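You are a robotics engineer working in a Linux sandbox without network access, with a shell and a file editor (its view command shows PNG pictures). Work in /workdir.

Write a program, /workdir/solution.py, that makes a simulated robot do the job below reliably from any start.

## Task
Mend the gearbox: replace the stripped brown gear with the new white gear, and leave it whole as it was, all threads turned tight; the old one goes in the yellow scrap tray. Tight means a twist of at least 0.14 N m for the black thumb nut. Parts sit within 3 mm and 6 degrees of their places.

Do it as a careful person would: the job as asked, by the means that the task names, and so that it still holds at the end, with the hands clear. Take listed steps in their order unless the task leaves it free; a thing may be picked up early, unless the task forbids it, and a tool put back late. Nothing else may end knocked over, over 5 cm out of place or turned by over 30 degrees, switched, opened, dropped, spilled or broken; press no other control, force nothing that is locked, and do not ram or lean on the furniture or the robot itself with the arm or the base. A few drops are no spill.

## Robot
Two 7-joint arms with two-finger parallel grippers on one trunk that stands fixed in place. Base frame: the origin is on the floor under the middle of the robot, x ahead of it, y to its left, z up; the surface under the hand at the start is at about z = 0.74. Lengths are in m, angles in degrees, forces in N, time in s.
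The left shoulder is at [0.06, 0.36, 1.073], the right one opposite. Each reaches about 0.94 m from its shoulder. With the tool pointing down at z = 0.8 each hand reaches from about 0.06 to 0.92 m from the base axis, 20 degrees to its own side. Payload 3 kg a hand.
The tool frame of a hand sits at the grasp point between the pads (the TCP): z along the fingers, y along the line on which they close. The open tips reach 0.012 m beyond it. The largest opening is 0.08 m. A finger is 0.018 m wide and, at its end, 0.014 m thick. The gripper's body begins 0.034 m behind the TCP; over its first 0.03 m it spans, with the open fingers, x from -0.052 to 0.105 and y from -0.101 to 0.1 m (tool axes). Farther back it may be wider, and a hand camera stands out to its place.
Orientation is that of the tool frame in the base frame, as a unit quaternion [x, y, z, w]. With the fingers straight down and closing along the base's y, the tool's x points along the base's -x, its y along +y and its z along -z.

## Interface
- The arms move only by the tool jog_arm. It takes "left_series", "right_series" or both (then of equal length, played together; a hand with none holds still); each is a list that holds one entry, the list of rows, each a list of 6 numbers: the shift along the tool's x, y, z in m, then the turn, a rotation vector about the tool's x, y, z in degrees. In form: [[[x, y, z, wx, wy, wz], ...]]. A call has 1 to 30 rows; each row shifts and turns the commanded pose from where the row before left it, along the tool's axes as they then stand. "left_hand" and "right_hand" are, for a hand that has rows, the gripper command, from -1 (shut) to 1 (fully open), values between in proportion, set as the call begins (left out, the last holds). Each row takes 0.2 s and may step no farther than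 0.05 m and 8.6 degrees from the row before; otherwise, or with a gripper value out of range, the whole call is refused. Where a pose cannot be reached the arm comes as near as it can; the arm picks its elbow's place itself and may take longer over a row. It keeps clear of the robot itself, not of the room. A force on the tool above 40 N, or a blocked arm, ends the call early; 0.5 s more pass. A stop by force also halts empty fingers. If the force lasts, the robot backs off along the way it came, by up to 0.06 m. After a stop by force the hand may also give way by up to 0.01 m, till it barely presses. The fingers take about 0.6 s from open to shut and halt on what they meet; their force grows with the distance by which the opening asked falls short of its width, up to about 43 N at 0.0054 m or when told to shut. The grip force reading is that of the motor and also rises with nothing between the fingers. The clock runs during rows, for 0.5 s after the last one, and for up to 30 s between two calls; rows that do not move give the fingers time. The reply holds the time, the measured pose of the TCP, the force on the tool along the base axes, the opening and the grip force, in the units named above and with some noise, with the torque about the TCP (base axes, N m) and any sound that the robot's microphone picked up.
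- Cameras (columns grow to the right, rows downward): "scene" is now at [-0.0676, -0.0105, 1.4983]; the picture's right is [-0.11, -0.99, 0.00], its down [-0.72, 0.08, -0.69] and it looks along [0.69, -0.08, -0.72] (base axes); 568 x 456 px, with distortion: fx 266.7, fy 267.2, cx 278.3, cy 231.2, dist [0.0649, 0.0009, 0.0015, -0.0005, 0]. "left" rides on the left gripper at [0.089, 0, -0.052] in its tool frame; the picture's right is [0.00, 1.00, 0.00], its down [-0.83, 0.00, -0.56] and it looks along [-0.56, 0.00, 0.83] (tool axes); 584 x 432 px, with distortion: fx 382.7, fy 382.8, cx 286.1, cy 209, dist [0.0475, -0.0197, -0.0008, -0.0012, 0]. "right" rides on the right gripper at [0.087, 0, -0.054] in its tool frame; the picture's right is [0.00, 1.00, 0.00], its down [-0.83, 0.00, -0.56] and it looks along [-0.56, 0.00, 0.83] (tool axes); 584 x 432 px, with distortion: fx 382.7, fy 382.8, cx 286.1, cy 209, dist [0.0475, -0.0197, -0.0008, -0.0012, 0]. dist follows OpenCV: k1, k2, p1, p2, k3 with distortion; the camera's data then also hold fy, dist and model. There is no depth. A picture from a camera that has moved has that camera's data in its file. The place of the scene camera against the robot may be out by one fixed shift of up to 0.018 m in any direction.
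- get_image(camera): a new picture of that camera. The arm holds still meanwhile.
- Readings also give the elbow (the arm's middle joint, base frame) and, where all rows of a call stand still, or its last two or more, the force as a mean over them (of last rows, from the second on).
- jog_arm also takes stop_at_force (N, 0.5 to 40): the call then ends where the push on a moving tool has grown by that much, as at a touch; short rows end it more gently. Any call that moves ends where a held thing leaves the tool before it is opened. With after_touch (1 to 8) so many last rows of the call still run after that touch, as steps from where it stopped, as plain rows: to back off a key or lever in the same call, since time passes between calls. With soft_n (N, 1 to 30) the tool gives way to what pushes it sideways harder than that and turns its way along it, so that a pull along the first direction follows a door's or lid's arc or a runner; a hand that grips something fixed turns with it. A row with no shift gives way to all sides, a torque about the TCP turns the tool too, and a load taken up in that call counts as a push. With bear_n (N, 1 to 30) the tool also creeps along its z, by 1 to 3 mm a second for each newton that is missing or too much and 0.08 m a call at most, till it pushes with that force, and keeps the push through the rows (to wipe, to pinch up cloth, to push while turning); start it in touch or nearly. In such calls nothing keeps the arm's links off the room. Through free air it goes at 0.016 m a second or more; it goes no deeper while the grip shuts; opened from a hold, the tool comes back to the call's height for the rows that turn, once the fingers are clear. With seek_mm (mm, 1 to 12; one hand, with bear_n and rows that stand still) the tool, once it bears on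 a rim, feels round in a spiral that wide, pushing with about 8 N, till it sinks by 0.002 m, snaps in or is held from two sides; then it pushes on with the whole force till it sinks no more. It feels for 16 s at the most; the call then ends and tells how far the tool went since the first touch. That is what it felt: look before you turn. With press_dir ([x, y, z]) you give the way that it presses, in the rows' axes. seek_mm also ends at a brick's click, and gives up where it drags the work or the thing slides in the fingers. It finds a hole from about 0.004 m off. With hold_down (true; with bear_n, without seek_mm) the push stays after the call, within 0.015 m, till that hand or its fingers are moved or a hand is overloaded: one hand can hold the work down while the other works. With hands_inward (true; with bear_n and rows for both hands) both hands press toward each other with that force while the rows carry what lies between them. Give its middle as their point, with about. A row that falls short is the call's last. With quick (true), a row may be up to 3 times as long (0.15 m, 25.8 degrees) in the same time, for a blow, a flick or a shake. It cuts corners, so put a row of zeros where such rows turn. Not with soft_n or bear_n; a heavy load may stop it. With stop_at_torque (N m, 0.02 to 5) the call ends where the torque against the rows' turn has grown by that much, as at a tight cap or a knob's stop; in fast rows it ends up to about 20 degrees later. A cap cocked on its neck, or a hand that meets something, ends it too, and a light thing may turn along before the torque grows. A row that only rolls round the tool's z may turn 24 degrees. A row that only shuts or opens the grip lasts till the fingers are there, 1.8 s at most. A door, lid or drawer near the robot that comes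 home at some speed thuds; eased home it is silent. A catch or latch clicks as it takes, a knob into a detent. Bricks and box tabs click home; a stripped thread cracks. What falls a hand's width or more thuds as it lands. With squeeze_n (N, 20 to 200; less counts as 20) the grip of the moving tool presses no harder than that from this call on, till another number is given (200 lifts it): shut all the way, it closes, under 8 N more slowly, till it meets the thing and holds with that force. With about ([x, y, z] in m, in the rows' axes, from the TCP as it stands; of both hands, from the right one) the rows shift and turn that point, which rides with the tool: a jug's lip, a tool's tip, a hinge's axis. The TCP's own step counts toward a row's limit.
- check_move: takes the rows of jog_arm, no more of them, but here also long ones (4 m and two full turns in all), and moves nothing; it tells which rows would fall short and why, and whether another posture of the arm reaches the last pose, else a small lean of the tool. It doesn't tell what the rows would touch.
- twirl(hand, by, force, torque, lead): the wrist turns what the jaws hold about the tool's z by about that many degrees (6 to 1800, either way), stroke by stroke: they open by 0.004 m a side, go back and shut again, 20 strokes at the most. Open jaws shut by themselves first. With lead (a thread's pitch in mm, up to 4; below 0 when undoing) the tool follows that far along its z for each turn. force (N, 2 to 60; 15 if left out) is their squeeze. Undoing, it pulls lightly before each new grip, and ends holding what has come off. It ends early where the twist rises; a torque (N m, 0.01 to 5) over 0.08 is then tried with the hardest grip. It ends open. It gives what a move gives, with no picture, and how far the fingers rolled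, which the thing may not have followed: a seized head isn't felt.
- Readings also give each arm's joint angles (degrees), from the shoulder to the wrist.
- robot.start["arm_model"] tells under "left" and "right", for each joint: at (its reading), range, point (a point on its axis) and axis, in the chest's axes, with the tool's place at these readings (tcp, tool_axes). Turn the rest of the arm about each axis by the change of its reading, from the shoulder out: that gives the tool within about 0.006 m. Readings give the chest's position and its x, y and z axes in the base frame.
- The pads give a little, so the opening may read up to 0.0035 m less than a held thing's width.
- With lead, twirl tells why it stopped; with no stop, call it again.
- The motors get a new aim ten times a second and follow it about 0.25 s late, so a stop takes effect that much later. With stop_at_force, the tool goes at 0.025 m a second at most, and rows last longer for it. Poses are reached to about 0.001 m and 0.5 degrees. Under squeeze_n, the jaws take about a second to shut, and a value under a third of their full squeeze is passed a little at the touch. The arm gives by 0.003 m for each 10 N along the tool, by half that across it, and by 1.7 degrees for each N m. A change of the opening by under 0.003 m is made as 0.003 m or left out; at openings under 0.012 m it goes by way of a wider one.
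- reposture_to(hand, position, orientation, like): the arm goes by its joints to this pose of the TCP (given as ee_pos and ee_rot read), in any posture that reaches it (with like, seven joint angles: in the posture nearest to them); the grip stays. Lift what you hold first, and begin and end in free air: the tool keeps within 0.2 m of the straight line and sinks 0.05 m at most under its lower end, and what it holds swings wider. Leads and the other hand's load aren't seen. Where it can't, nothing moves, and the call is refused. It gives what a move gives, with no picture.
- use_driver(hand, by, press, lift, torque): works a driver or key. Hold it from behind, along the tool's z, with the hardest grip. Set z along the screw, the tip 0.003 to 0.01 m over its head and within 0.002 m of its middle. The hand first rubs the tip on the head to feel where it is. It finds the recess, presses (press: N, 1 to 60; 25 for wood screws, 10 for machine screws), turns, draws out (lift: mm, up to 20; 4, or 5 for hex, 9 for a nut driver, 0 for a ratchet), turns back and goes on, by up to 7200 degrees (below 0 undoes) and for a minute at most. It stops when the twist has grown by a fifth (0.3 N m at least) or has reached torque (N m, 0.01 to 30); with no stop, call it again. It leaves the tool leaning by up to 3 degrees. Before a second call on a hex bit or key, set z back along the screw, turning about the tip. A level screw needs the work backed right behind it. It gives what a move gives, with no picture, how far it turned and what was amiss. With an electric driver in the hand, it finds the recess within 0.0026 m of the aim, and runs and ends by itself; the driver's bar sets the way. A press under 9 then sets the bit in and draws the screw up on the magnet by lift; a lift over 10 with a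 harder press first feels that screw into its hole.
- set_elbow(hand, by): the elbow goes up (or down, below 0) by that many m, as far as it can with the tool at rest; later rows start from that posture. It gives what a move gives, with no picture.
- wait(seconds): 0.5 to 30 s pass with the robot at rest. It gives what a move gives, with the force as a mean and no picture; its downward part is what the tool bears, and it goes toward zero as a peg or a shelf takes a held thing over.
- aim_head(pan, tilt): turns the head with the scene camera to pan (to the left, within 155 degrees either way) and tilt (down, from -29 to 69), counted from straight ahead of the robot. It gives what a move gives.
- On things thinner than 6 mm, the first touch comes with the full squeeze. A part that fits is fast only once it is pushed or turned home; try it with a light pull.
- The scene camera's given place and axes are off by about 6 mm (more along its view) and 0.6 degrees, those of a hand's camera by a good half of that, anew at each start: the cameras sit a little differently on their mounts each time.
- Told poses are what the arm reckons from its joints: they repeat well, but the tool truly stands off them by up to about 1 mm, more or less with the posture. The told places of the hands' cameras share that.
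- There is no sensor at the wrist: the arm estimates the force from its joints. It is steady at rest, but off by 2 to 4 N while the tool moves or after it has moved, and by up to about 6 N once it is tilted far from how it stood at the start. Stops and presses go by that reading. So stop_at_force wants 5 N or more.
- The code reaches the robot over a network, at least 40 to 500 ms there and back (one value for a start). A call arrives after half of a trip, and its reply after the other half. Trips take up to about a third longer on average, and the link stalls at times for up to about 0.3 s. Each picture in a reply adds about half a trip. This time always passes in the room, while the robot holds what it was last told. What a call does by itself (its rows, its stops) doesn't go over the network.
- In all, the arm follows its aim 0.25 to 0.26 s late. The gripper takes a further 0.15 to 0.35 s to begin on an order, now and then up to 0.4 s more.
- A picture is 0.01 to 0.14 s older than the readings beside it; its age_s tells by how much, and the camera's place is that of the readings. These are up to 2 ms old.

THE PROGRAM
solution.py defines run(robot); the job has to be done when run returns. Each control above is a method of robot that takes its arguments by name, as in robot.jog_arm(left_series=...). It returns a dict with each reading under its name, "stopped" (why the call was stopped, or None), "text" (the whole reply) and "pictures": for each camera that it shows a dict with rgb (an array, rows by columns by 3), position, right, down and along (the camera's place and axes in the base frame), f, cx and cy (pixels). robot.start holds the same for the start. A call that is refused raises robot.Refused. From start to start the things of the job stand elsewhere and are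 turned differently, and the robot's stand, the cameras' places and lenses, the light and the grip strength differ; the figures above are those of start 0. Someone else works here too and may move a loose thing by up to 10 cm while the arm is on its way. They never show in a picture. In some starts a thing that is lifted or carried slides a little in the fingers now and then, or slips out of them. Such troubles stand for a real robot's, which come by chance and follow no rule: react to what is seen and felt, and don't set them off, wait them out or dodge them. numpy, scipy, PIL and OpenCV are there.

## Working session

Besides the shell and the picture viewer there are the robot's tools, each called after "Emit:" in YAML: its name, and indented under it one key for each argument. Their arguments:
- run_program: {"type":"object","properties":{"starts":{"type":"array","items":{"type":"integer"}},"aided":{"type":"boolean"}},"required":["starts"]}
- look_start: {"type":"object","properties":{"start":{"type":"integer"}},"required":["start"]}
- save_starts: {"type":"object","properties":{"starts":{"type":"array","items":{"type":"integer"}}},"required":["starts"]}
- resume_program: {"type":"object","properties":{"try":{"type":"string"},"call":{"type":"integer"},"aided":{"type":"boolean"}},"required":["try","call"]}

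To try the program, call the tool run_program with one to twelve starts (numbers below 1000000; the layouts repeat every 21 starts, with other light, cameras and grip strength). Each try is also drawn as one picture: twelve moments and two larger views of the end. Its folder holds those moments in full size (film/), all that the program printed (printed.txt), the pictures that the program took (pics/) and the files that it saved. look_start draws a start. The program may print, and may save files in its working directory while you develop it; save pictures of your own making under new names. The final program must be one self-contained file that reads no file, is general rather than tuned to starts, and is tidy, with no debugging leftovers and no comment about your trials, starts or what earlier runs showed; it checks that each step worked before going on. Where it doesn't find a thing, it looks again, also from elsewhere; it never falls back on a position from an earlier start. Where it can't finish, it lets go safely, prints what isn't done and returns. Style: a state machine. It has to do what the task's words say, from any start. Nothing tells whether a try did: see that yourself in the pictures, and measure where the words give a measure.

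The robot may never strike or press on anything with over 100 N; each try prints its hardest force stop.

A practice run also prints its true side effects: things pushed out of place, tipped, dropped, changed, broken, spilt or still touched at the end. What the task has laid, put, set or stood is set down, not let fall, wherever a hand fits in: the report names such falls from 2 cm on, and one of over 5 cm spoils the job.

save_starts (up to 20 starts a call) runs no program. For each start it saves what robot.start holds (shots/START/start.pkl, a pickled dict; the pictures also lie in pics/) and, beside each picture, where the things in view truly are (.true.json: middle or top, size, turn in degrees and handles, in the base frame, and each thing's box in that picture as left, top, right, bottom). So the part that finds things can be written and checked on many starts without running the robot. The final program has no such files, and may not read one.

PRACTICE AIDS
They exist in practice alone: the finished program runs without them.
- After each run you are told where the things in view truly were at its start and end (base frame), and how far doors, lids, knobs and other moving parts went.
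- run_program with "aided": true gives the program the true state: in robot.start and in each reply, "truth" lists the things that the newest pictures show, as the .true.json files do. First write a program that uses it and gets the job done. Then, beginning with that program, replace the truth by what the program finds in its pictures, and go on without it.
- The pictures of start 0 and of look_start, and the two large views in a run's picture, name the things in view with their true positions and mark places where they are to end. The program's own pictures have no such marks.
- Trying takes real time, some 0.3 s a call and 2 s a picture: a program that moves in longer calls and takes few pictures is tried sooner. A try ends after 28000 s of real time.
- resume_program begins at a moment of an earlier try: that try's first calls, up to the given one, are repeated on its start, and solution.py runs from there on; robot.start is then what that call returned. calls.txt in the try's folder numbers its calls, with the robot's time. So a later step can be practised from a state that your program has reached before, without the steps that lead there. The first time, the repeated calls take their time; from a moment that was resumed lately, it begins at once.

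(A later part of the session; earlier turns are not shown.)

```bash
cd /workdir && sed -n '/STATE fit_nut/,/STATE tighten/p' runs/014_start19/log.txt | grep -v "measure gearbox" | head -60 | cut -c1-190; echo; sed -n '/STATE fit_white/,/STATE fit_green/p' runs/014_start16/log.txt | head -24 | cut -c1-190
```

```text
 407.6 #119 STATE fit_nut
 407.6 #119   choose nut 3.2 left (640.2 30.5 14.8 h-29.6 t0.2) 0.2s
 409.9 #120     jog_arm left_series=5 left_hand=-0.2 -> 639.7 30.7 81.7 w=30.2 f=[0.3, 1.1, -0.9] j7=4.7  
 409.9 #121   LOOK v039 left (639.4 30.6 81.9 h-29.5 t0.2) load None
 409.9 #121       measure nut 76 q=0.75 (640.0 30.6 -0.4 h1.9 t0.2) from (640.2 30.5 -0.2 h2.2 t0.2) TRUE(640 30 0 y-28 t0)
 409.9 #121     see nut True ['white gear', 'green gear', 'cover'] 0.1s
 414.0 #122     jog_arm left_series=15 stop_at_force=8.0 -> 641.4 31.0 14.6 w=30.2 f=[-0.6, 1.4, 0.6] j7=5.2  
 415.7 #123     jog_arm left_series=3 left_hand=-1.0 -> 641.4 31.0 14.7 w=19.9 f=[-0.6, 1.6, 0.5] j7=5.2  
 419.3 #124     jog_arm left_series=15 stop_at_force=12 -> 641.2 30.9 85.2 w=19.9 f=[-1.0, 1.4, -0.5] j7=4.7  
 421.0 #125     jog_arm left_series=5 -> 734.7 -21.9 85.4 w=19.9 f=[-1.9, 1.5, 0.1] j7=1.5  
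 421.0 #126   LOOK v040 left (734.3 -22.0 85.5 h-31.1 t0.3) load nut
 421.0 #126       measure nut 64 q=0.66 (734.0 -21.8 70.5 h0.4 t0.2) from (732.8 -22.3 70.4 h0.2 t0.3) TRUE(734 -21 71 y-30 t0)
 421.0 #126       measure nut 59 q=0.41 (739.0 -24.1 67.4 h-6.8 t15.0) from (736.8 -23.4 70.6 h-0.7 t14.9) TRUE(734 -21 71 y-30 t0)
 421.0 #126       measure nut 60 q=0.47 (736.6 -23.5 68.8 h2.5 t10.1) from (735.7 -22.7 70.4 h-0.2 t9.9) TRUE(734 -21 71 y-30 t0)
 421.0 #126       measure nut 64 q=0.62 (734.8 -22.2 70.1 h-0.1 t1.7) from (734.6 -22.0 70.3 h0.1 t4.9) TRUE(734 -21 71 y-30 t0)
 421.0 #126       measure nut 64 q=0.72 (734.3 -21.9 70.4 h0.2 t0.4) from (733.4 -21.4 70.4 h0.2 t0.3) TRUE(734 -21 71 y-30 t0)
 421.0 #126       measure nut 64 q=0.52 (733.3 -21.3 70.8 h3.3 t3.5) from (732.3 -20.7 70.5 h0.1 t5.1) TRUE(734 -21 71 y-30 t0)
 421.0 #126       measure nut 66 q=0.50 (737.1 -23.6 66.5 h-0.4 t8.0) from (731.2 -20.0 70.8 h-0.2 t10.1) TRUE(734 -21 71 y-30 t0)
 421.0 #126       measure nut 67 q=0.43 (733.2 -20.8 75.7 h5.7 t15.7) from (730.1 -19.4 71.2 h-0.7 t15.1) TRUE(734 -21 71 y-30 t0)
 421.0 #126     see_load True [ -0.27  -0.09 -14.96] tilt 0.2 0.5s
 422.8 #127     jog_arm left_series=2 -> 734.7 -21.7 74.5 w=19.9 f=[-1.5, 1.7, -0.7] j7=0.8  
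 422.8 #128   LOOK v041 left (734.3 -21.8 74.8 h-31.7 t0.2) load nut
 422.8 #128       measure nut 64 q=0.62 (733.8 -21.8 59.9 h-2.0 t0.4) from (734.0 -21.8 59.9 h-0.1 t0.3) TRUE(734 -21 60 y-31 t0)
 422.8 #128       measure nut 60 q=0.43 (736.6 -23.3 58.2 h-2.1 t10.6) from (736.2 -23.1 60.0 h-0.5 t10.2) TRUE(734 -21 60 y-31 t0)
 422.8 #128       measure nut 64 q=0.59 (735.1 -22.4 59.1 h0.0 t2.2) from (735.1 -22.4 59.9 h-0.2 t5.2) TRUE(734 -21 60 y-31 t0)
 422.8 #128       measure nut 64 q=0.66 (734.4 -22.0 59.5 h-0.3 t0.6) from (734.0 -21.7 59.9 h-0.1 t0.3) TRUE(734 -21 60 y-31 t0)
 422.8 #128       measure nut 66 q=0.47 (734.2 -22.0 59.2 h-0.1 t4.3) from (732.9 -21.0 59.9 h-0.2 t4.8) TRUE(734 -21 60 y-31 t0)
 422.8 #128       measure nut 66 q=0.52 (737.3 -23.9 55.7 h-0.1 t7.6) from (731.8 -20.3 60.1 h-0.5 t9.8) TRUE(734 -21 60 y-31 t0)
 422.8 #128     see_load True [ -0.41  -0.16 -14.88] tilt 0.3 0.6s
 422.8 #128 !!! EXC Setback('the nut cannot be lined up by sight')
 422.8 #128 STATE recover
 425.0 #129     jog_arm left_series=3 stop_at_force=12 -> 734.8 -21.7 84.2 w=19.9 f=[-0.4, 0.9, -0.1] j7=0.8  
 425.0 #129   free_spot (630.0 90.0 0.0 h-1.9 t0.0) 0.5s
 427.6 #130     jog_arm left_series=7 -> 631.2 89.7 85.6 w=19.9 f=[0.4, 0.9, -1.2] j7=-1.6  
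 427.6 #131   LOOK v042 left (630.9 89.6 85.4 h-31.6 t0.4) load nut
 427.6 #131       measure nut 64 q=0.75 (630.4 89.8 70.6 h-0.1 t0.1) from (630.4 89.7 70.5 h-2.0 t0.1) TRUE(631 90 71 y-31 t0)
 427.6 #131       measure nut 58 q=0.43 (635.0 87.0 67.5 h0.1 t14.8) from (633.7 87.8 70.9 h-2.8 t14.9) TRUE(631 90 71 y-31 t0)
 427.6 #131       measure nut 64 q=0.52 (633.0 88.1 68.8 h0.6 t2.3) from (631.6 89.2 70.6 h-2.1 t4.9) TRUE(631 90 71 y-31 t0)
 427.6 #131       measure nut 64 q=0.72 (630.7 89.7 70.3 h0.2 t0.7) from (630.5 89.9 70.5 h-2.0 t0.1) TRUE(631 90 71 y-31 t0)
 427.6 #131       measure nut 64 q=0.53 (629.6 90.4 71.0 h1.5 t3.5) from (629.3 90.6 70.6 h-2.1 t5.1) TRUE(631 90 71 y-31 t0)
 427.6 #131       measure nut 68 q=0.44 (634.7 87.4 65.1 h3.6 t10.0) from (628.3 91.2 70.9 h-2.4 t10.1) TRUE(631 90 71 y-31 t0)
 427.6 #131     see_load True [ -0.44  -0.13 -14.84] tilt 0.4 0.5s
 433.1 #132     jog_arm left_series=20 stop_at_force=7 -> 630.6 90.5 14.8 w=19.9 f=[0.2, 1.4, 0.7] j7=-2.4 STOP stopped in row 20 (left hand): the force on the tool changed by as much as was
 433.1 #132   lower True off [ 0.12  0.71 -0.04]
 434.7 #133     jog_arm left_series=3 left_hand=-0.2 -> 630.6 90.4 14.8 w=31.9 f=[0.4, 1.3, 0.5] j7=-2.4  
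 436.4 #134     jog_arm left_series=5 -> 630.9 90.2 81.7 w=31.9 f=[-0.5, 0.7, -1.4] j7=-3.2  
 436.4 #135   LOOK v043 left (630.6 90.1 81.9 h-33.7 t0.4) load None
 436.4 #135       measure nut 74 q=0.77 (629.7 91.0 -0.2 h-2.5 t0.2) from (630.1 90.7 -0.0 h-2.1 t0.2) TRUE(630 91 0 y-33 t0)
 436.4 #135     see nut True ['white gear', 'green gear', 'cover'] 0.1s
 436.4 #135 STATE fit_nut
 436.4 #135   choose nut 3.0 left (629.7 90.9 14.8 h-25.3 t0.2) 0.2s
 438.3 #136     jog_arm left_series=3 left_hand=-0.2 -> 629.7 90.8 82.4 w=31.9 f=[-0.7, 1.8, 0.1] j7=4.4  
 438.3 #137   LOOK v044 left (629.5 90.5 82.4 h-25.3 t0.5) load None
 438.3 #137       measure nut 76 q=0.74 (629.6 90.8 -0.4 h-2.8 t0.2) from (629.7 91.0 -0.2 h-2.5 t0.2) TRUE(630 91 0 y-33 t0)
 438.3 #137     see nut True ['white gear', 'green gear', 'cover'] 0.1s
 442.4 #138     jog_arm left_series=15 stop_at_force=8.0 -> 629.8 90.7 14.4 w=31.9 f=[-0.5, 1.2, -1.0] j7=4.9  
 444.0 #139     jog_arm left_series=3 left_hand=-1.0 -> 629.8 90.7 14.5 w=19.9 f=[-0.2, 1.5, -0.8] j7=4.9  
 447.7 #140     jog_arm left_series=15 stop_at_force=12 -> 630.2 91.3 84.5 w=19.9 f=[0.0, 1.4, -0.9] j7=4.1  
 449.7 #141     jog_arm left_series=7 -> 734.5 -22.0 85.0 w=19.9 f=[0.0, 0.9, -0.9] j7=9.6  
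 449.7 #142   LOOK v045 left (734.3 -22.2 85.2 h-22.3 t0.1) load nut

 321.4 #75  STATE fit_white
 321.4 #75    choose white gear 4.3 left (746.7 125.3 23.5 h-38.9 t0.1) 0.4s
 325.7 #76      jog_arm right_series=12 -> 419.3 -459.5 308.8 w=24.4 f=[1.2, 0.7, -0.5] j7=-4.7  
 329.2 #77      jog_arm left_series=13 left_hand=-0.4 -> 745.7 124.5 82.6 w=23.8 f=[-0.7, 1.8, -2.1] j7=-10.4  
 329.2 #78    LOOK v024 left (745.6 124.9 82.8 h-38.7 t0.2) load None
 329.2 #78        measure gearbox 133 q=0.89 (784.3 22.4 0.9 h-0.2 t0.0) from (785.1 21.8 0.6 h-0.1 t0.1) 
 329.2 #78        measure white gear 257 q=0.87 (746.4 125.5 0.5 h-3.3 t0.2) from (746.7 125.3 0.5 h-3.2 t0.1) TRUE(747 125 0 y160 t0)
 329.2 #78      see white gear True [] 0.1s
 333.2 #79      jog_arm left_series=13 stop_at_force=8.0 -> 747.6 124.6 22.0 w=23.8 f=[-1.0, 1.4, -1.7] j7=-10.6  
 333.2 #79  !!! EXC Setback('the fingers do not get round the white gear')
 333.2 #79  STATE recover
 335.0 #80      jog_arm left_series=5 -> 747.1 124.4 82.6 w=23.8 f=[-1.9, -0.2, -2.0] j7=-11.1  
 335.0 #80  STATE fit_white
 335.0 #80    choose white gear 2.9 left (746.5 125.4 23.5 h-38.9 t0.2) 0.4s
 336.5 #81      jog_arm left_series=2 left_hand=-0.4 -> 746.9 125.5 82.5 w=23.8 f=[-1.3, 0.8, -1.6] j7=-10.7  
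 336.5 #82    LOOK v025 left (746.8 125.6 82.8 h-38.8 t0.2) load None
 336.5 #82        measure gearbox 134 q=0.91 (784.4 22.5 1.0 h-0.2 t0.0) from (785.1 21.8 0.6 h-0.1 t0.1) 
 336.5 #82        measure white gear 257 q=0.86 (746.5 125.6 0.6 h-3.2 t0.3) from (746.4 125.5 0.5 h-3.3 t0.2) TRUE(747 125 0 y160 t0)
 336.5 #82      see white gear True [] 0.1s
 340.6 #83      jog_arm left_series=13 stop_at_force=8.0 -> 746.7 125.6 23.4 w=23.8 f=[-0.9, 1.4, -2.3] j7=-10.4  
 342.4 #84      jog_arm left_series=3 left_hand=-1.0 -> 746.7 125.7 23.5 w=12.5 f=[-0.8, 1.5, -2.4] j7=-10.4  
 345.9 #85      jog_arm left_series=14 stop_at_force=12 -> 746.4 125.9 93.9 w=12.5 f=[-0.9, 1.5, -1.8] j7=-10.3  
 348.9 #86      jog_arm left_series=11 -> 784.1 53.1 92.6 w=12.5 f=[-0.3, 1.2, -0.7] j7=62.3  
 348.9 #87    LOOK v026 left (783.6 52.9 92.7 h37.5 t0.3) load white gear
```

```bash
cd /workdir && ls && cat mk.sh && wc -l src/*.py && cat src/1_geometry.py src/2_vision.py
```

```text
dev
mk.sh
pics
runs
shots
solution.py
src
start0
tmp
#!/bin/bash
# mk.sh [dev files...] : build solution.py
cd /workdir && cat src/[0-9]*.py "$@" > solution.py && python -c "import ast;ast.parse(open('solution.py').read())" && wc -l solution.py
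  275 src/1_geometry.py
  310 src/2_vision.py
  116 src/3_hand.py
  228 src/4_bench.py
  434 src/5_job.py
 1363 total
"""Mend the gearbox: swap the stripped brown gear for the new white one and close the box again.

The hand cameras find each part by its colours and then measure it by fitting its outline.
A state machine takes the box apart, scraps the old gear and builds the box up again; every
step looks before it acts and checks its outcome, and a step that fails is begun anew.

Poses are 4 x 4 matrices in the base frame, lengths are in m and angles in degrees.
"""
from collections import Counter, namedtuple
from enum import Enum, auto
from functools import cached_property, lru_cache
from itertools import product

import cv2
import numpy as np
from scipy.spatial import ConvexHull
from scipy.spatial.transform import Rotation

MM = 0.001
TABLE = 0.74


# ---------------------------------------------------------------------------- poses

def shift(x=0.0, y=0.0, z=0.0):
    pose = np.eye(4)
    pose[:3, 3] = x, y, z
    return pose


def turn(x=0.0, y=0.0, z=0.0):
    pose = np.eye(4)
    pose[:3, :3] = cv2.Rodrigues(np.radians([x, y, z]))[0]
    return pose


def nudge(step):
    """The pose for a small step given as three shifts in mm and three turns in degrees."""
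    return shift(*np.multiply(step[:3], MM)) @ turn(*step[3:])


def inverse(pose):
    return np.linalg.inv(pose)


def apply(pose, points):
    return np.asarray(points) @ pose[:3, :3].T + pose[:3, 3]


def raised(pose, height):
    return shift(z=height) @ pose


def rotation_vector(pose):
    return Rotation.from_matrix(pose[:3, :3]).as_rotvec(degrees=True)


def heading(pose):
    """How far the y axis of a pose is turned about the vertical."""
    return np.degrees(np.arctan2(-pose[0, 1], pose[1, 1]))


def tilt(pose):
    return np.degrees(np.arccos(np.clip(pose[2, 2], -1, 1)))


def wrap(angle, period=360.0):
    return (angle + period / 2) % period - period / 2


def apart(first, second):
    """The level distance between two poses."""
    return np.linalg.norm(first[:2, 3] - second[:2, 3])


def upright(pose, z):
    return shift(pose[0, 3], pose[1, 3], z) @ turn(z=heading(pose))


# ---------------------------------------------------------------------------- shapes, drawn in mm

def ring(radius, z, count=24, at=(0, 0)):
    angles = np.arange(count) * 2 * np.pi / count
    return np.c_[at[0] + radius * np.cos(angles), at[1] + radius * np.sin(angles), np.full(count, z)]


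def rectangle(x0, x1, y0, y1, z):
    return np.array([[x0, y0, z], [x1, y0, z], [x1, y1, z], [x0, y1, z]], float)


def mesh(xs, ys, z):
    return np.array([[x, y, z] for x, y in product(xs, ys)], float)


def prism(top, bottom):
    return np.vstack([top, np.c_[top[:, :2], np.full(len(top), bottom)]])


def trace(corners, counts=1, closed=True):
    """Points along the sides of a polygon; each row holds a point and the direction there."""
    corners = np.asarray(corners, float)
    sides = list(zip(corners, np.roll(corners, -1, axis=0)))[:None if closed else -1]
    return np.array([np.r_[a + (b - a) * (k + 0.5) / count, (b - a) / np.linalg.norm(b - a)]
                     for (a, b), count in zip(sides, np.resize(counts, len(sides)))
                     for k in range(count)])


def circle(radius, z, count=32, at=(0, 0)):
    return trace(ring(radius / np.cos(np.pi / count), z, count, at))


def toothed(count, tip, root, z, bottom=None):
    """The rim of a gear's upper face; with bottom, also the tips of the teeth on its lower face."""
    angles = (np.arange(count)[:, None] + [-0.35, -0.18, 0.18, 0.35]).ravel() * 2 * np.pi / count
    radii = np.tile([root, tip, tip, root], count)
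    rim = trace(np.c_[radii * np.cos(angles), radii * np.sin(angles), np.full(len(angles), z)])
    return rim if bottom is None else np.vstack([rim, rim[1::4] + [0, 0, bottom - z, 0, 0, 0]])


class Solid:
    """A convex body."""

    def __init__(self, corners):
        self.corners = np.asarray(corners) * MM
        self.planes = np.unique(ConvexHull(self.corners).equations.round(7), axis=0)

    def distance(self, points):
        """About how far the nearest of the points is from the body; below 0 if it is inside."""
        return (points @ self.planes[:, :3].T + self.planes[:, 3]).max(axis=1).min()

    def flattens(self, points, eye):
        """Which of the points lie on edges of the body that are no part of its silhouette."""
        touching = np.abs(points @ self.planes[:, :3].T + self.planes[:, 3]) < 0.01 * MM
        facing = eye @ self.planes[:, :3].T + self.planes[:, 3] > 0
        return ((touching & facing).sum(axis=1) == 2) | ((touching & ~facing).sum(axis=1) == 2)

    def hides(self, points, eye):
        near = points @ self.planes[:, :3].T + self.planes[:, 3] + 0.3 * MM
        far = eye @ self.planes[:, :3].T + self.planes[:, 3] + 0.3 * MM
        share = near / np.where(near == far, 1e-12, near - far)
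        enters = np.where((near > 0) & (far <= 0), share, 0).max(axis=1)
        leaves = np.where((near <= 0) & (far > 0), share, 1).min(axis=1)
        return (enters < leaves) & ~((near > 0) & (far > 0)).any(axis=1)


class Shape:
    """The looks of a thing, about the middle of its foot.

    lines are its sharp edges and rods its round bodies (two ends and a radius), of which the
    flanks show. solids are opaque; panes hide nothing, and only their silhouettes show. patches
    name the colour that level sets of points have (weight above 0) or lack (below 0). It looks
    the same after a turn by period.
    """

    def __init__(self, lines, solids, patches, rods=(), panes=(), period=360.0, is_round=False):
        self.lines = np.vstack(lines) * [MM, MM, MM, 1, 1, 1]
        self.rods = [(np.multiply(a, MM), np.multiply(b, MM), radius * MM) for a, b, radius in rods]
        self.solids, self.panes = [Solid(corners) for corners in solids], [Solid(corners) for corners in panes]
        self.bodies = self.solids + self.panes
        self.corners = np.vstack([body.corners for body in self.bodies])
        self.patches = [(colour, weight, points * MM) for colour, weight, points in patches]
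        self.period, self.is_round = period, is_round

    def outline(self, eye):
        rows = [self.lines]
        for pane in self.panes:
            rows = [rows[0][~pane.flattens(rows[0][:, :3], eye)]]
        for a, b, radius in self.rods:
            length = np.linalg.norm(b - a)
            axis = (b - a) / length
            towards = eye - a - axis * ((eye - a) @ axis)
            lead = radius / np.linalg.norm(towards)
            towards /= np.linalg.norm(towards)
            count = max(3, int(length / (2 * MM)))
            spine = a + (np.arange(count)[:, None] + 0.5) / count * (b - a)
            for side in (-1, 1):
                out = lead * towards + side * np.sqrt(1 - lead ** 2) * np.cross(axis, towards)
                rows.append(np.c_[spine + radius * out, np.tile(axis, (count, 1))])
        return np.vstack(rows)


STUD_Y, SHAFT_Y = -43.0, 31.0


def gearbox_shape():
    """The fixed parts; the origin lies on the table under the green gear's shaft."""
    plate = rectangle(-31.4, 31.4, -60.1, 74.3, 11.7)
    tabs = [rectangle(-10.7, 10.7, y0, y1, 2.9)[[0, 3, 2, 1]] for y0, y1 in ((-60, -76.7), (74.3, 90.7))]
    posts = [ring(4.57, 38, 6, (25, -21)), ring(5.55, 38, 6, (-21, 65))]
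    motor = [[x, 59 + y, 18 + z] for x in (27, 60) for y, z, _ in ring(11.7, 0, 16)]
    return Shape(
        lines=[trace(plate, [20, 40])] + [trace(tab, 8, False) for tab in tabs] + [trace(top, 3) for top in posts],
        rods=[((29, 59, 18), (58, 59, 18), 11.85), ((0, STUD_Y, 39), (0, STUD_Y, 52), 2.95)]
        + [((0, y, 16), (0, y, 39), 2.45) for y in (0, SHAFT_Y)],
        solids=[prism(plate, 0), motor, prism(ring(6, 38, 6, (0, STUD_Y)), 12), prism(ring(2.9, 54, 12, (0, STUD_Y)), 12)]
        + [prism(top, 12) for top in posts] + [prism(tab, 0) for tab in tabs]
        + [prism(ring(2.4, 43, 12, (0, y)), 12) for y in (0, SHAFT_Y)],
        patches=[("red", 1, mesh((42, 48, 54), (54, 59, 64), 27)),
                 ("green", 1, ring(17, 29, 16)),
                 ("black", 0.5, mesh((-9, 0, 9), (13, 18), 59)),
                 ("black", 0.5, ring(7, 57, 8, (0, STUD_Y))),
                 ("wood", -1, mesh((-26, 26), np.arange(-54, 70, 12), 12)),
                 ("wood", 0.5, mesh((-48,), np.arange(-54, 70, 12), 0))])


def green_shape():
    return Shape(
        lines=[toothed(48, 24.9, 22.9, 15, 9), circle(7, 23), circle(7, 0)],
        rods=[((0, 0, 16), (0, 0, 22), 7)],
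        solids=[prism(ring(23.2, 15), 9), prism(ring(7, 23), 0)],
        patches=[("green", 2, ring(16, 15, 16)), ("green", -1, ring(33, 15, 24))],
        period=360 / 48, is_round=True)


def small_gear_shape(colour):
    return Shape(
        lines=[toothed(44, 23.0, 20.9, 6.3, 0), circle(6.5, 22.6), circle(2.57, 22.6, 16)],
        rods=[((0, 0, 17.5), (0, 0, 22), 6.5)],
        solids=[prism(ring(21.2, 6.3), 0), prism(ring(7.8, 16.5), 6), prism(ring(6.5, 22.6), 6)],
        patches=[(colour, 2, ring(18, 6.3, 24)), (colour, -1.5, ring(30, 6.3, 24))],
        period=360 / 44, is_round=True)


def cover_shape():
    """A clear pane with a handle, whose rounded edges are rods round a core."""
    pane = rectangle(-28.1, 28.1, -57.1, 72, 5)
    top, base = (rectangle(-13.6, 13.6, 9.4, 21.1, z) for z in (19.8, 7.0))
    edges = [*zip(top, np.roll(top, 1, axis=0)), *zip(base, np.roll(base, 1, axis=0)), *zip(top, base)]
    handle = [corner + 1.5 * out for corner in (*top, *base) for out in (*np.eye(3), *-np.eye(3))]
    return Shape(
        lines=[trace(pane, [14, 30]), trace(pane * [1, 1, 0], [14, 30])],
        rods=[(a, b, 1.5) for a, b in edges],
        solids=[handle], panes=[prism(pane, 0)],
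        patches=[("black", 2, mesh((-10, -5, 0, 5, 10), (12.5, 18.5), 21)),
                 ("black", -1, mesh((-24, -12, 0, 12, 24), (-8, 39), 5))])


def nut_shape():
    ridges = np.tile([[11.0, 11.0, 1], [10.4, 10.4, 1]], (18, 1))
    return Shape(
        lines=[trace(ring(1, z, 36) * ridges) for z in (5.8, 13.3)] + [circle(3.7, 14, 16), circle(6.7, 0, 24)],
        solids=[prism(ring(10.5, 13.3), 5.8), prism(ring(6.7, 6), 0)],
        patches=[("black", 2, ring(7, 12, 12)), ("black", -1, ring(23, 7, 24))],
        period=360 / 18, is_round=True)


def tray_shape():
    rim, foot = rectangle(-55, 55, -45, 45, 22), rectangle(-53, 53, -43, 43, 0)
    return Shape(
        lines=[trace(rim, [22, 18]), trace(foot, [22, 18])], solids=[], panes=[np.vstack([rim, foot])],
        patches=[("yellow", 2, trace(rectangle(-49, 49, -39, 39, 18), [8, 6])[:, :3]),
                 ("yellow", -1, trace(rectangle(-64, 64, -54, 54, 14), [8, 6])[:, :3])],
        period=180.0)


SHAPES = {"gearbox": gearbox_shape(), "green gear": green_shape(), "brown gear": small_gear_shape("brown"),
          "white gear": small_gear_shape("white"), "cover": cover_shape(), "nut": nut_shape(), "tray": tray_shape()}

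SEATS = {"green gear": shift(z=14 * MM), "brown gear": shift(y=SHAFT_Y * MM, z=14 * MM),
         "white gear": shift(y=SHAFT_Y * MM, z=14 * MM), "cover": shift(z=38 * MM),
         "nut": shift(y=STUD_Y * MM, z=43 * MM)}


def finger_solids(opening):
    """The two fingers in the tool frame."""
    profile = [(-1, 13), (15, 13), (-1, -10), (28, -12), (10, -40), (45, -40)]
    return [Solid([[x, side * (opening / 2 / MM + y), z] for x in (-10, 10) for y, z in profile]) for side in (-1, 1)]


def finger_lines(opening):
    """The sharp edges on the camera's side of the fingertips, in the tool frame."""
    edges = [((9.35, -3), (9.35, 7)), ((14.2, -3), (14.2, 7)), ((1.5, 9.05), (8, 9.05))]
    rows = [trace([[9, side * (opening / 2 / MM + y), z] for y, z in edge], 8, False) for edge in edges for side in (-1, 1)]
    return np.vstack(rows) * [MM, MM, MM, 1, 1, 1]


# ---------------------------------------------------------------------------- pictures

CELL = 2 * MM
GRID_X, GRID_Y = np.arange(0.35, 1.05, CELL), np.arange(-0.65, 0.65, CELL)
GRID = np.stack(np.meshgrid(GRID_X, GRID_Y, indexing="ij"), axis=-1)

# Ranges of lightness, redness and blueness: natural logarithms, counted from the table's wood.
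COLOURS = {"wood": ((-0.9, 9), (-0.07, 0.15), (-0.2, 0.08)),
           "white": ((-0.55, 9), (-0.2, -0.07), (0.08, 0.3)),
           "black": ((-9, -0.7), (-0.22, 0.0), (0.03, 0.4)),
           "green": ((-9, 9), (-9, -0.25), (-0.3, 0.25)),
           "brown": ((-1.4, 9), (-0.05, 0.15), (-0.43, -0.15)),
           "yellow": ((-9, 9), (-0.05, 0.3), (-9, -0.38)),
           "red": ((-9, 9), (0.3, 9), (-0.1, 9))}


def cells(points):
    """The rows and columns of the table's grid under these points."""
    index = np.round((points[..., :2] - GRID[0, 0]) / CELL).astype(int)
    return np.clip(index[..., 0], 0, len(GRID_X) - 1), np.clip(index[..., 1], 0, len(GRID_Y) - 1)


def sample(image, pixels, outside=0.0):
    return cv2.remap(image, pixels.astype(np.float32), None, cv2.INTER_LINEAR, borderValue=outside)


def crossing(by_column, by_row, level, nx, ny):
    """The colour gradient across an edge with the normal nx, ny, and how clear an edge that makes."""
    across = np.linalg.norm(by_column * nx + by_row * ny, axis=-1)
    along = np.linalg.norm(by_column * ny - by_row * nx, axis=-1)
    return across, np.maximum(across - 0.7 * along, 0) / level


def told_pose(picture):
    """Where the camera that took a picture is said to be."""
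    pose = shift(*picture["position"])
    axes = np.array([picture["right"], picture["down"], picture["along"]]).T
    pose[:3, :3] = Rotation.from_matrix(axes).as_matrix()
    return pose


class View:
    """A picture from a hand's camera, with the pose and the opening of that hand."""

    def __init__(self, picture, hand):
        self.rgb = picture["rgb"].astype(np.float32)
        self.focal = np.array([picture["f"], picture.get("fy", picture["f"])])
        self.centre = np.array([picture["cx"], picture["cy"]])
        self.distortion = np.array(picture.get("dist", np.zeros(5)))
        self.hand, self.told, self.opening = hand, told_pose(picture), hand.opening
        self.tool = self.told @ inverse(hand.camera_place)
        self.fingers = finger_solids(hand.opening)

    @property
    def camera(self):
        return self.told @ self.hand.mount

    @property
    def eye(self):
        return self.camera[:3, 3]

    def pixels(self, points, camera=None):
        seen = apply(inverse(self.camera if camera is None else camera), points)
        depth = np.maximum(seen[..., 2], 0.01)
        x, y = seen[..., 0] / depth, seen[..., 1] / depth
        k1, k2, p1, p2, k3 = self.distortion
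        r2 = np.minimum(x * x + y * y, 2.5)
        radial = 1 + r2 * (k1 + r2 * (k2 + r2 * k3))
        bent = [x * radial + 2 * p1 * x * y + p2 * (r2 + 2 * x * x),
                y * radial + 2 * p2 * x * y + p1 * (r2 + 2 * y * y)]
        return np.stack(bent, axis=-1) * self.focal + self.centre

    def shows(self, points, scene):
        """Which of the points lie in the picture, hidden neither by the fingers nor by the scene."""
        pixels = self.pixels(points)
        shown = ((pixels > 4) & (pixels < np.array(self.rgb.shape[1::-1]) - 5)).all(axis=1)
        blockers = [(self.tool, self.fingers)] + [(pose, SHAPES[name].solids) for name, pose in scene.items()]
        for pose, solids in blockers:
            local, eye = apply(inverse(pose), points), apply(inverse(pose), self.eye)
            for solid in solids:
                shown &= ~solid.hides(local, eye)
        return shown

    def uncovered(self, scene):
        """A mask of the pixels that show neither the fingers nor a thing of the scene."""
        mask = np.ones(self.rgb.shape[:2], np.uint8)
        blockers = [(self.tool, self.fingers)] + [(pose, SHAPES[name].bodies) for name, pose in scene.items()]
        for pose, solids in blockers:
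            for solid in solids:
                corners = np.clip(self.pixels(apply(pose, solid.corners)), -5000, 5000)
                cv2.fillConvexPoly(mask, cv2.convexHull(corners.astype(np.int32)), 0)
        return cv2.erode(mask, np.ones((7, 7), np.uint8)).astype(np.float32)

    def from_above(self, image, z):
        """An image laid out on the table's grid, as if all that it shows were at height z."""
        return sample(image, self.pixels(np.dstack([GRID, np.full(GRID.shape[:2], z)])))

    @cached_property
    def slopes(self):
        """The colour gradients along columns and along rows, and the brightness about each pixel."""
        smooth = cv2.GaussianBlur(self.rgb, (0, 0), 0.8)
        level = cv2.GaussianBlur(smooth.mean(axis=2), (0, 0), 1.5) + 15
        return cv2.Scharr(smooth, -1, 1, 0) / 32, cv2.Scharr(smooth, -1, 0, 1) / 32, level

    @cached_property
    def edge_map(self):
        """For each pixel and each of eight normals: from 0 to 1, how clear an edge lies there."""
        angles = np.arange(8) * np.pi / 8
        clearness = np.dstack([crossing(*self.slopes, np.cos(a), np.sin(a))[1] for a in angles.astype(np.float32)])
        return clearness / (clearness + 0.03)

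    def nearest_edges(self, pixels, normals, reach):
        """How far along each normal the best edge within reach lies, and how much it counts."""
        steps = np.arange(-reach - 0.5, reach + 0.6, 0.5)
        probes = (pixels[:, None] + normals[:, None] * steps[:, None]).astype(np.float32)
        slopes = [cv2.remap(slope, probes, None, cv2.INTER_CUBIC, borderMode=cv2.BORDER_REPLICATE) for slope in self.slopes]
        across, clearness = crossing(*slopes, normals[:, None, :1], normals[:, None, 1:])
        peaks = (across[:, 1:-1] >= across[:, :-2]) & (across[:, 1:-1] > across[:, 2:])
        scores = peaks * np.sqrt(clearness[:, 1:-1]) * np.exp(-(steps[1:-1] / reach) ** 2)
        rows, best = np.arange(len(pixels)), scores.argmax(axis=1) + 1
        before, top, after = (across[rows, best + k] for k in (-1, 0, 1))
        offsets = steps[best] + 0.25 * np.clip((before - after) / np.minimum(before - 2 * top + after, -1e-6), -1, 1)
        return offsets, np.clip((clearness[rows, best] - 0.012) / 0.05, 0, 1) * (scores.max(axis=1) > 0)

    @cached_property
    def tones(self):
        """Lightness, redness and blueness of each pixel, on a log scale, against the table's wood."""
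        logs = np.log(cv2.GaussianBlur(self.rgb, (0, 0), 0.8) + 10)
        tones = np.dstack([logs[..., 1], logs[..., 0] - logs[..., 1], logs[..., 2] - logs[..., 1]])
        light, red, blue = tones[::2, ::2].reshape(-1, 3).T
        woody = (red > 0.04) & (red < 0.4) & (blue < -0.08) & (blue > -0.55) & (light > 4.2)
        wood = np.median(np.c_[light, red, blue][woody], axis=0) if woody.any() else np.array([5.3, 0.17, -0.25])
        return cv2.split(tones - wood.astype(np.float32))

    def colour(self, name):
        """For each pixel, from 0 to 1, how well it matches a colour."""
        match = np.ones(self.rgb.shape[:2], np.float32)
        for tone, (low, high), softness in zip(self.tones, COLOURS[name], (0.12, 0.025, 0.025)):
            match *= np.clip(0.5 + np.minimum(tone - low, high - tone) / (2 * softness), 0, 1)
        return match


# ---------------------------------------------------------------------------- finding by colours

def spot(view, name, others, z=TABLE, count=3):
    """Where the view shows the colours of a thing that stands at height z: poses with scores, best first."""
    shape, uncovered = SHAPES[name], view.uncovered(others)
    border = int(0.1 / CELL)
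    layers = [np.pad(view.from_above((2 * view.colour(colour) - 1) * uncovered, z + points[0, 2]), border)
              for colour, _, points in shape.patches]
    total = sum(abs(weight) for _, weight, _ in shape.patches)

    def scores(angle, row, column, height, width):
        result = np.zeros((height, width), np.float32)
        for layer, (_, weight, points) in zip(layers, shape.patches):
            corners = np.round(apply(turn(z=angle), points)[:, :2] / CELL).astype(int) + [border + row, border + column]
            result += weight / total / len(points) * sum(layer[i:i + height, j:j + width] for i, j in corners)
        return result

    angles = [0.0] if shape.is_round else np.arange(0, shape.period, 10.0)
    maps = np.array([scores(angle, 0, 0, *GRID.shape[:2]) for angle in angles])
    best, found = cv2.GaussianBlur(maps.max(axis=0), (0, 0), 1.5), []
    for _ in range(count):
        row, column = np.unravel_index(best.argmax(), best.shape)
        near = [0.0] if shape.is_round else angles[maps[:, row, column].argmax()] + np.arange(-14, 15, 2)
        fits = np.array([scores(angle, row, column, 1, 1)[0, 0] for angle in near])
        angle = np.mean(np.compress(fits >= fits.max() - 0.03, near))
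        found.append((shift(*GRID[row, column], z) @ turn(z=angle), float(fits.max())))
        cv2.circle(best, (int(column), int(row)), int(0.025 / CELL), -1.0, -1)
    return sorted(found, key=lambda item: -item[1])


def has_colour(view, scene, name):
    """Whether a thing of the scene shows its main colour where it should."""
    colour, _, points = SHAPES[name].patches[0]
    points = apply(scene[name], points)
    points = points[view.shows(points, {key: pose for key, pose in scene.items() if key != name})]
    return len(points) > 0 and sample(view.colour(colour), view.pixels(points)[None]).mean() > 0.45


# ---------------------------------------------------------------------------- measuring by outlines

def least_squares(misses, weights, spread, tolerance, guess=None):
    """The values that best remove the misses, outliers aside, and are likely within that spread of zero."""
    spread = np.maximum(spread, 1e-4)
    values = guess = np.zeros(len(spread)) if guess is None else guess
    start = misses(guess)
    slopes = np.array([(misses(guess + 0.01 * unit) - start) / 0.01 for unit in np.eye(len(spread))]).T
    start = start - slopes @ guess
    for _ in range(6):
        trusted = slopes.T * weights / (1 + ((start + slopes @ values) / tolerance) ** 2)
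        values = np.linalg.solve(trusted @ slopes + np.diag(1 / spread ** 2), -trusted @ start)
    return values


class Outline:
    """Edge points and their directions, in a frame with that pose, to be laid over a view."""

    def __init__(self, view, pose, rows):
        self.view, self.pose, self.points, self.directions = view, pose, rows[:, :3], rows[:, 3:]
        self.normals = self.targets = self.weights = None
        self.quality = 0.0

    @classmethod
    def of(cls, view, scene, names):
        """What shows of some things that move as one, in the frame of the first; None if too little."""
        pose, rows = scene[names[0]], []
        for name in names:
            local = SHAPES[name].outline(apply(inverse(scene[name]), view.eye))
            relative = inverse(pose) @ scene[name]
            rows.append(np.c_[apply(relative, local[:, :3]), local[:, 3:] @ relative[:3, :3].T])
        rows = np.vstack(rows)
        rows = rows[view.shows(apply(pose, rows[:, :3]), scene)]
        return cls(view, pose, rows) if len(rows) >= 25 else None

    def project(self, pose):
        pixels = self.view.pixels(apply(pose, self.points))
        along = self.view.pixels(apply(pose, self.points + 1e-5 * self.directions)) - pixels
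        return pixels, along[:, ::-1] * [-1, 1] / np.linalg.norm(along, axis=1, keepdims=True)

    def search(self, moves, turns):
        """The pose that lies best on edges, of those that one of the moves and one of the turns give."""
        best, best_score = self.pose, 0.0
        some = slice(None, None, 1 + len(self.points) // 400)
        for turned in (self.pose @ turn(z=angle) for angle in turns):
            normals = self.project(turned)[1][some]
            bins = np.round(np.arctan2(normals[:, 1], normals[:, 0]) * 8 / np.pi).astype(int) % 8
            pixels = self.view.pixels(apply(turned, self.points[some]) + moves[:, None]).round().astype(int)
            pixels = np.clip(pixels, 0, np.array(self.view.rgb.shape[1::-1]) - 1)
            scores = self.view.edge_map[pixels[..., 1], pixels[..., 0], bins].mean(axis=1)
            if scores.max() > best_score:
                best, best_score = shift(*moves[scores.argmax()]) @ turned, scores.max()
        return best

    def match(self, reach):
        """Pair each point with the edge beside it."""
        pixels, self.normals = self.project(self.pose)
        offsets, self.weights = self.view.nearest_edges(pixels, self.normals, reach)
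        self.targets = pixels + self.normals * offsets[:, None]
        self.quality = np.mean((self.weights > 0.1) & (np.abs(offsets) < 0.8))

    def misses(self, pose, camera=None):
        return ((self.view.pixels(apply(pose, self.points), camera) - self.targets) * self.normals).sum(axis=1)


def moved(scene, names, pose):
    """The scene with the first of these things at a new pose and the others carried along."""
    change = pose @ inverse(scene[names[0]])
    return {name: change @ old if name in names else old for name, old in scene.items()}


def lattice(*spans):
    """All the moves that some spans give; a span is a direction, a reach and a step, in mm."""
    axes = [np.arange(-round(reach / step), round(reach / step) + 1)[:, None] * step * MM * np.asarray(direction)
            / np.linalg.norm(direction) for direction, reach, step in spans]
    return np.array([sum(parts) for parts in product(*axes)])


def level_moves(reach, step):
    return ((1, 0, 0), reach, step), ((0, 1, 0), reach, step)


def measure(view, scene, names, spread, moves, turns=None):
    """Search for the things' outline among the moves and turns, then fit it; None if too little shows."""
    outline = Outline.of(view, scene, names)
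    if outline is None:
        return None
    if turns is None:
        shape = SHAPES[names[0]]
        turns = np.unique(np.arange(-3, 3) * shape.period / 6) if shape.is_round else np.arange(-3, 3.1, 1)
    found, step = outline.search(moves, turns), np.zeros(6)
    for reach in (3.0, 2.0, 2.0, 1.5):
        outline = Outline.of(view, moved(scene, names, found @ nudge(step)), names)
        if outline is None:
            return None
        outline.match(reach)
        step = least_squares(lambda guess: outline.misses(found @ nudge(guess)),
                             outline.weights, spread, max(0.4, reach / 4), step)
    outline.pose = found @ nudge(step)
    outline.match(1.5)
    return outline


def calibrate(hand, outlines, gearbox):
    """Work out how the hand's camera sits on its mount; return where the gearbox stands for this hand.

    The outlines are those of the gearbox from several attitudes. Once they have given a first
    answer, the fingertips in the same views sharpen it.
    """
    gearbox = upright(gearbox, TABLE)
    spread = np.r_[[4, 4, 4, 0.4, 0.4, 0.4], [20, 20, 3, 0.1, 0.1, 5], ([0.3] * 3 + [0.08] * 3) * len(outlines)]
    values, fingertips = np.zeros(len(spread)), []

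    def misses(guess):
        mount, box = nudge(guess[:6]), gearbox @ nudge(guess[6:12])
        return np.concatenate(
            [seen.misses(box @ nudge(play), seen.view.told @ mount) for seen, play in zip(outlines, guess[12:].reshape(-1, 6))]
            + [tips.misses(tips.pose, tips.view.told @ mount) for tips in fingertips])

    for tolerance, reach in ((20.0, None), (1.0, None), (2.0, 7.0), (0.5, 3.0), (0.4, 1.5)):
        if reach:
            fingertips = [Outline(seen.view, seen.view.tool, finger_lines(seen.view.opening)) for seen in outlines]
            for tips in fingertips:
                tips.match(reach)
        weights = np.concatenate([outline.weights for outline in outlines + fingertips])
        values = least_squares(misses, weights, spread, tolerance, values)
        hand.mount = nudge(values[:6])
    return gearbox @ nudge(values[6:12])
```

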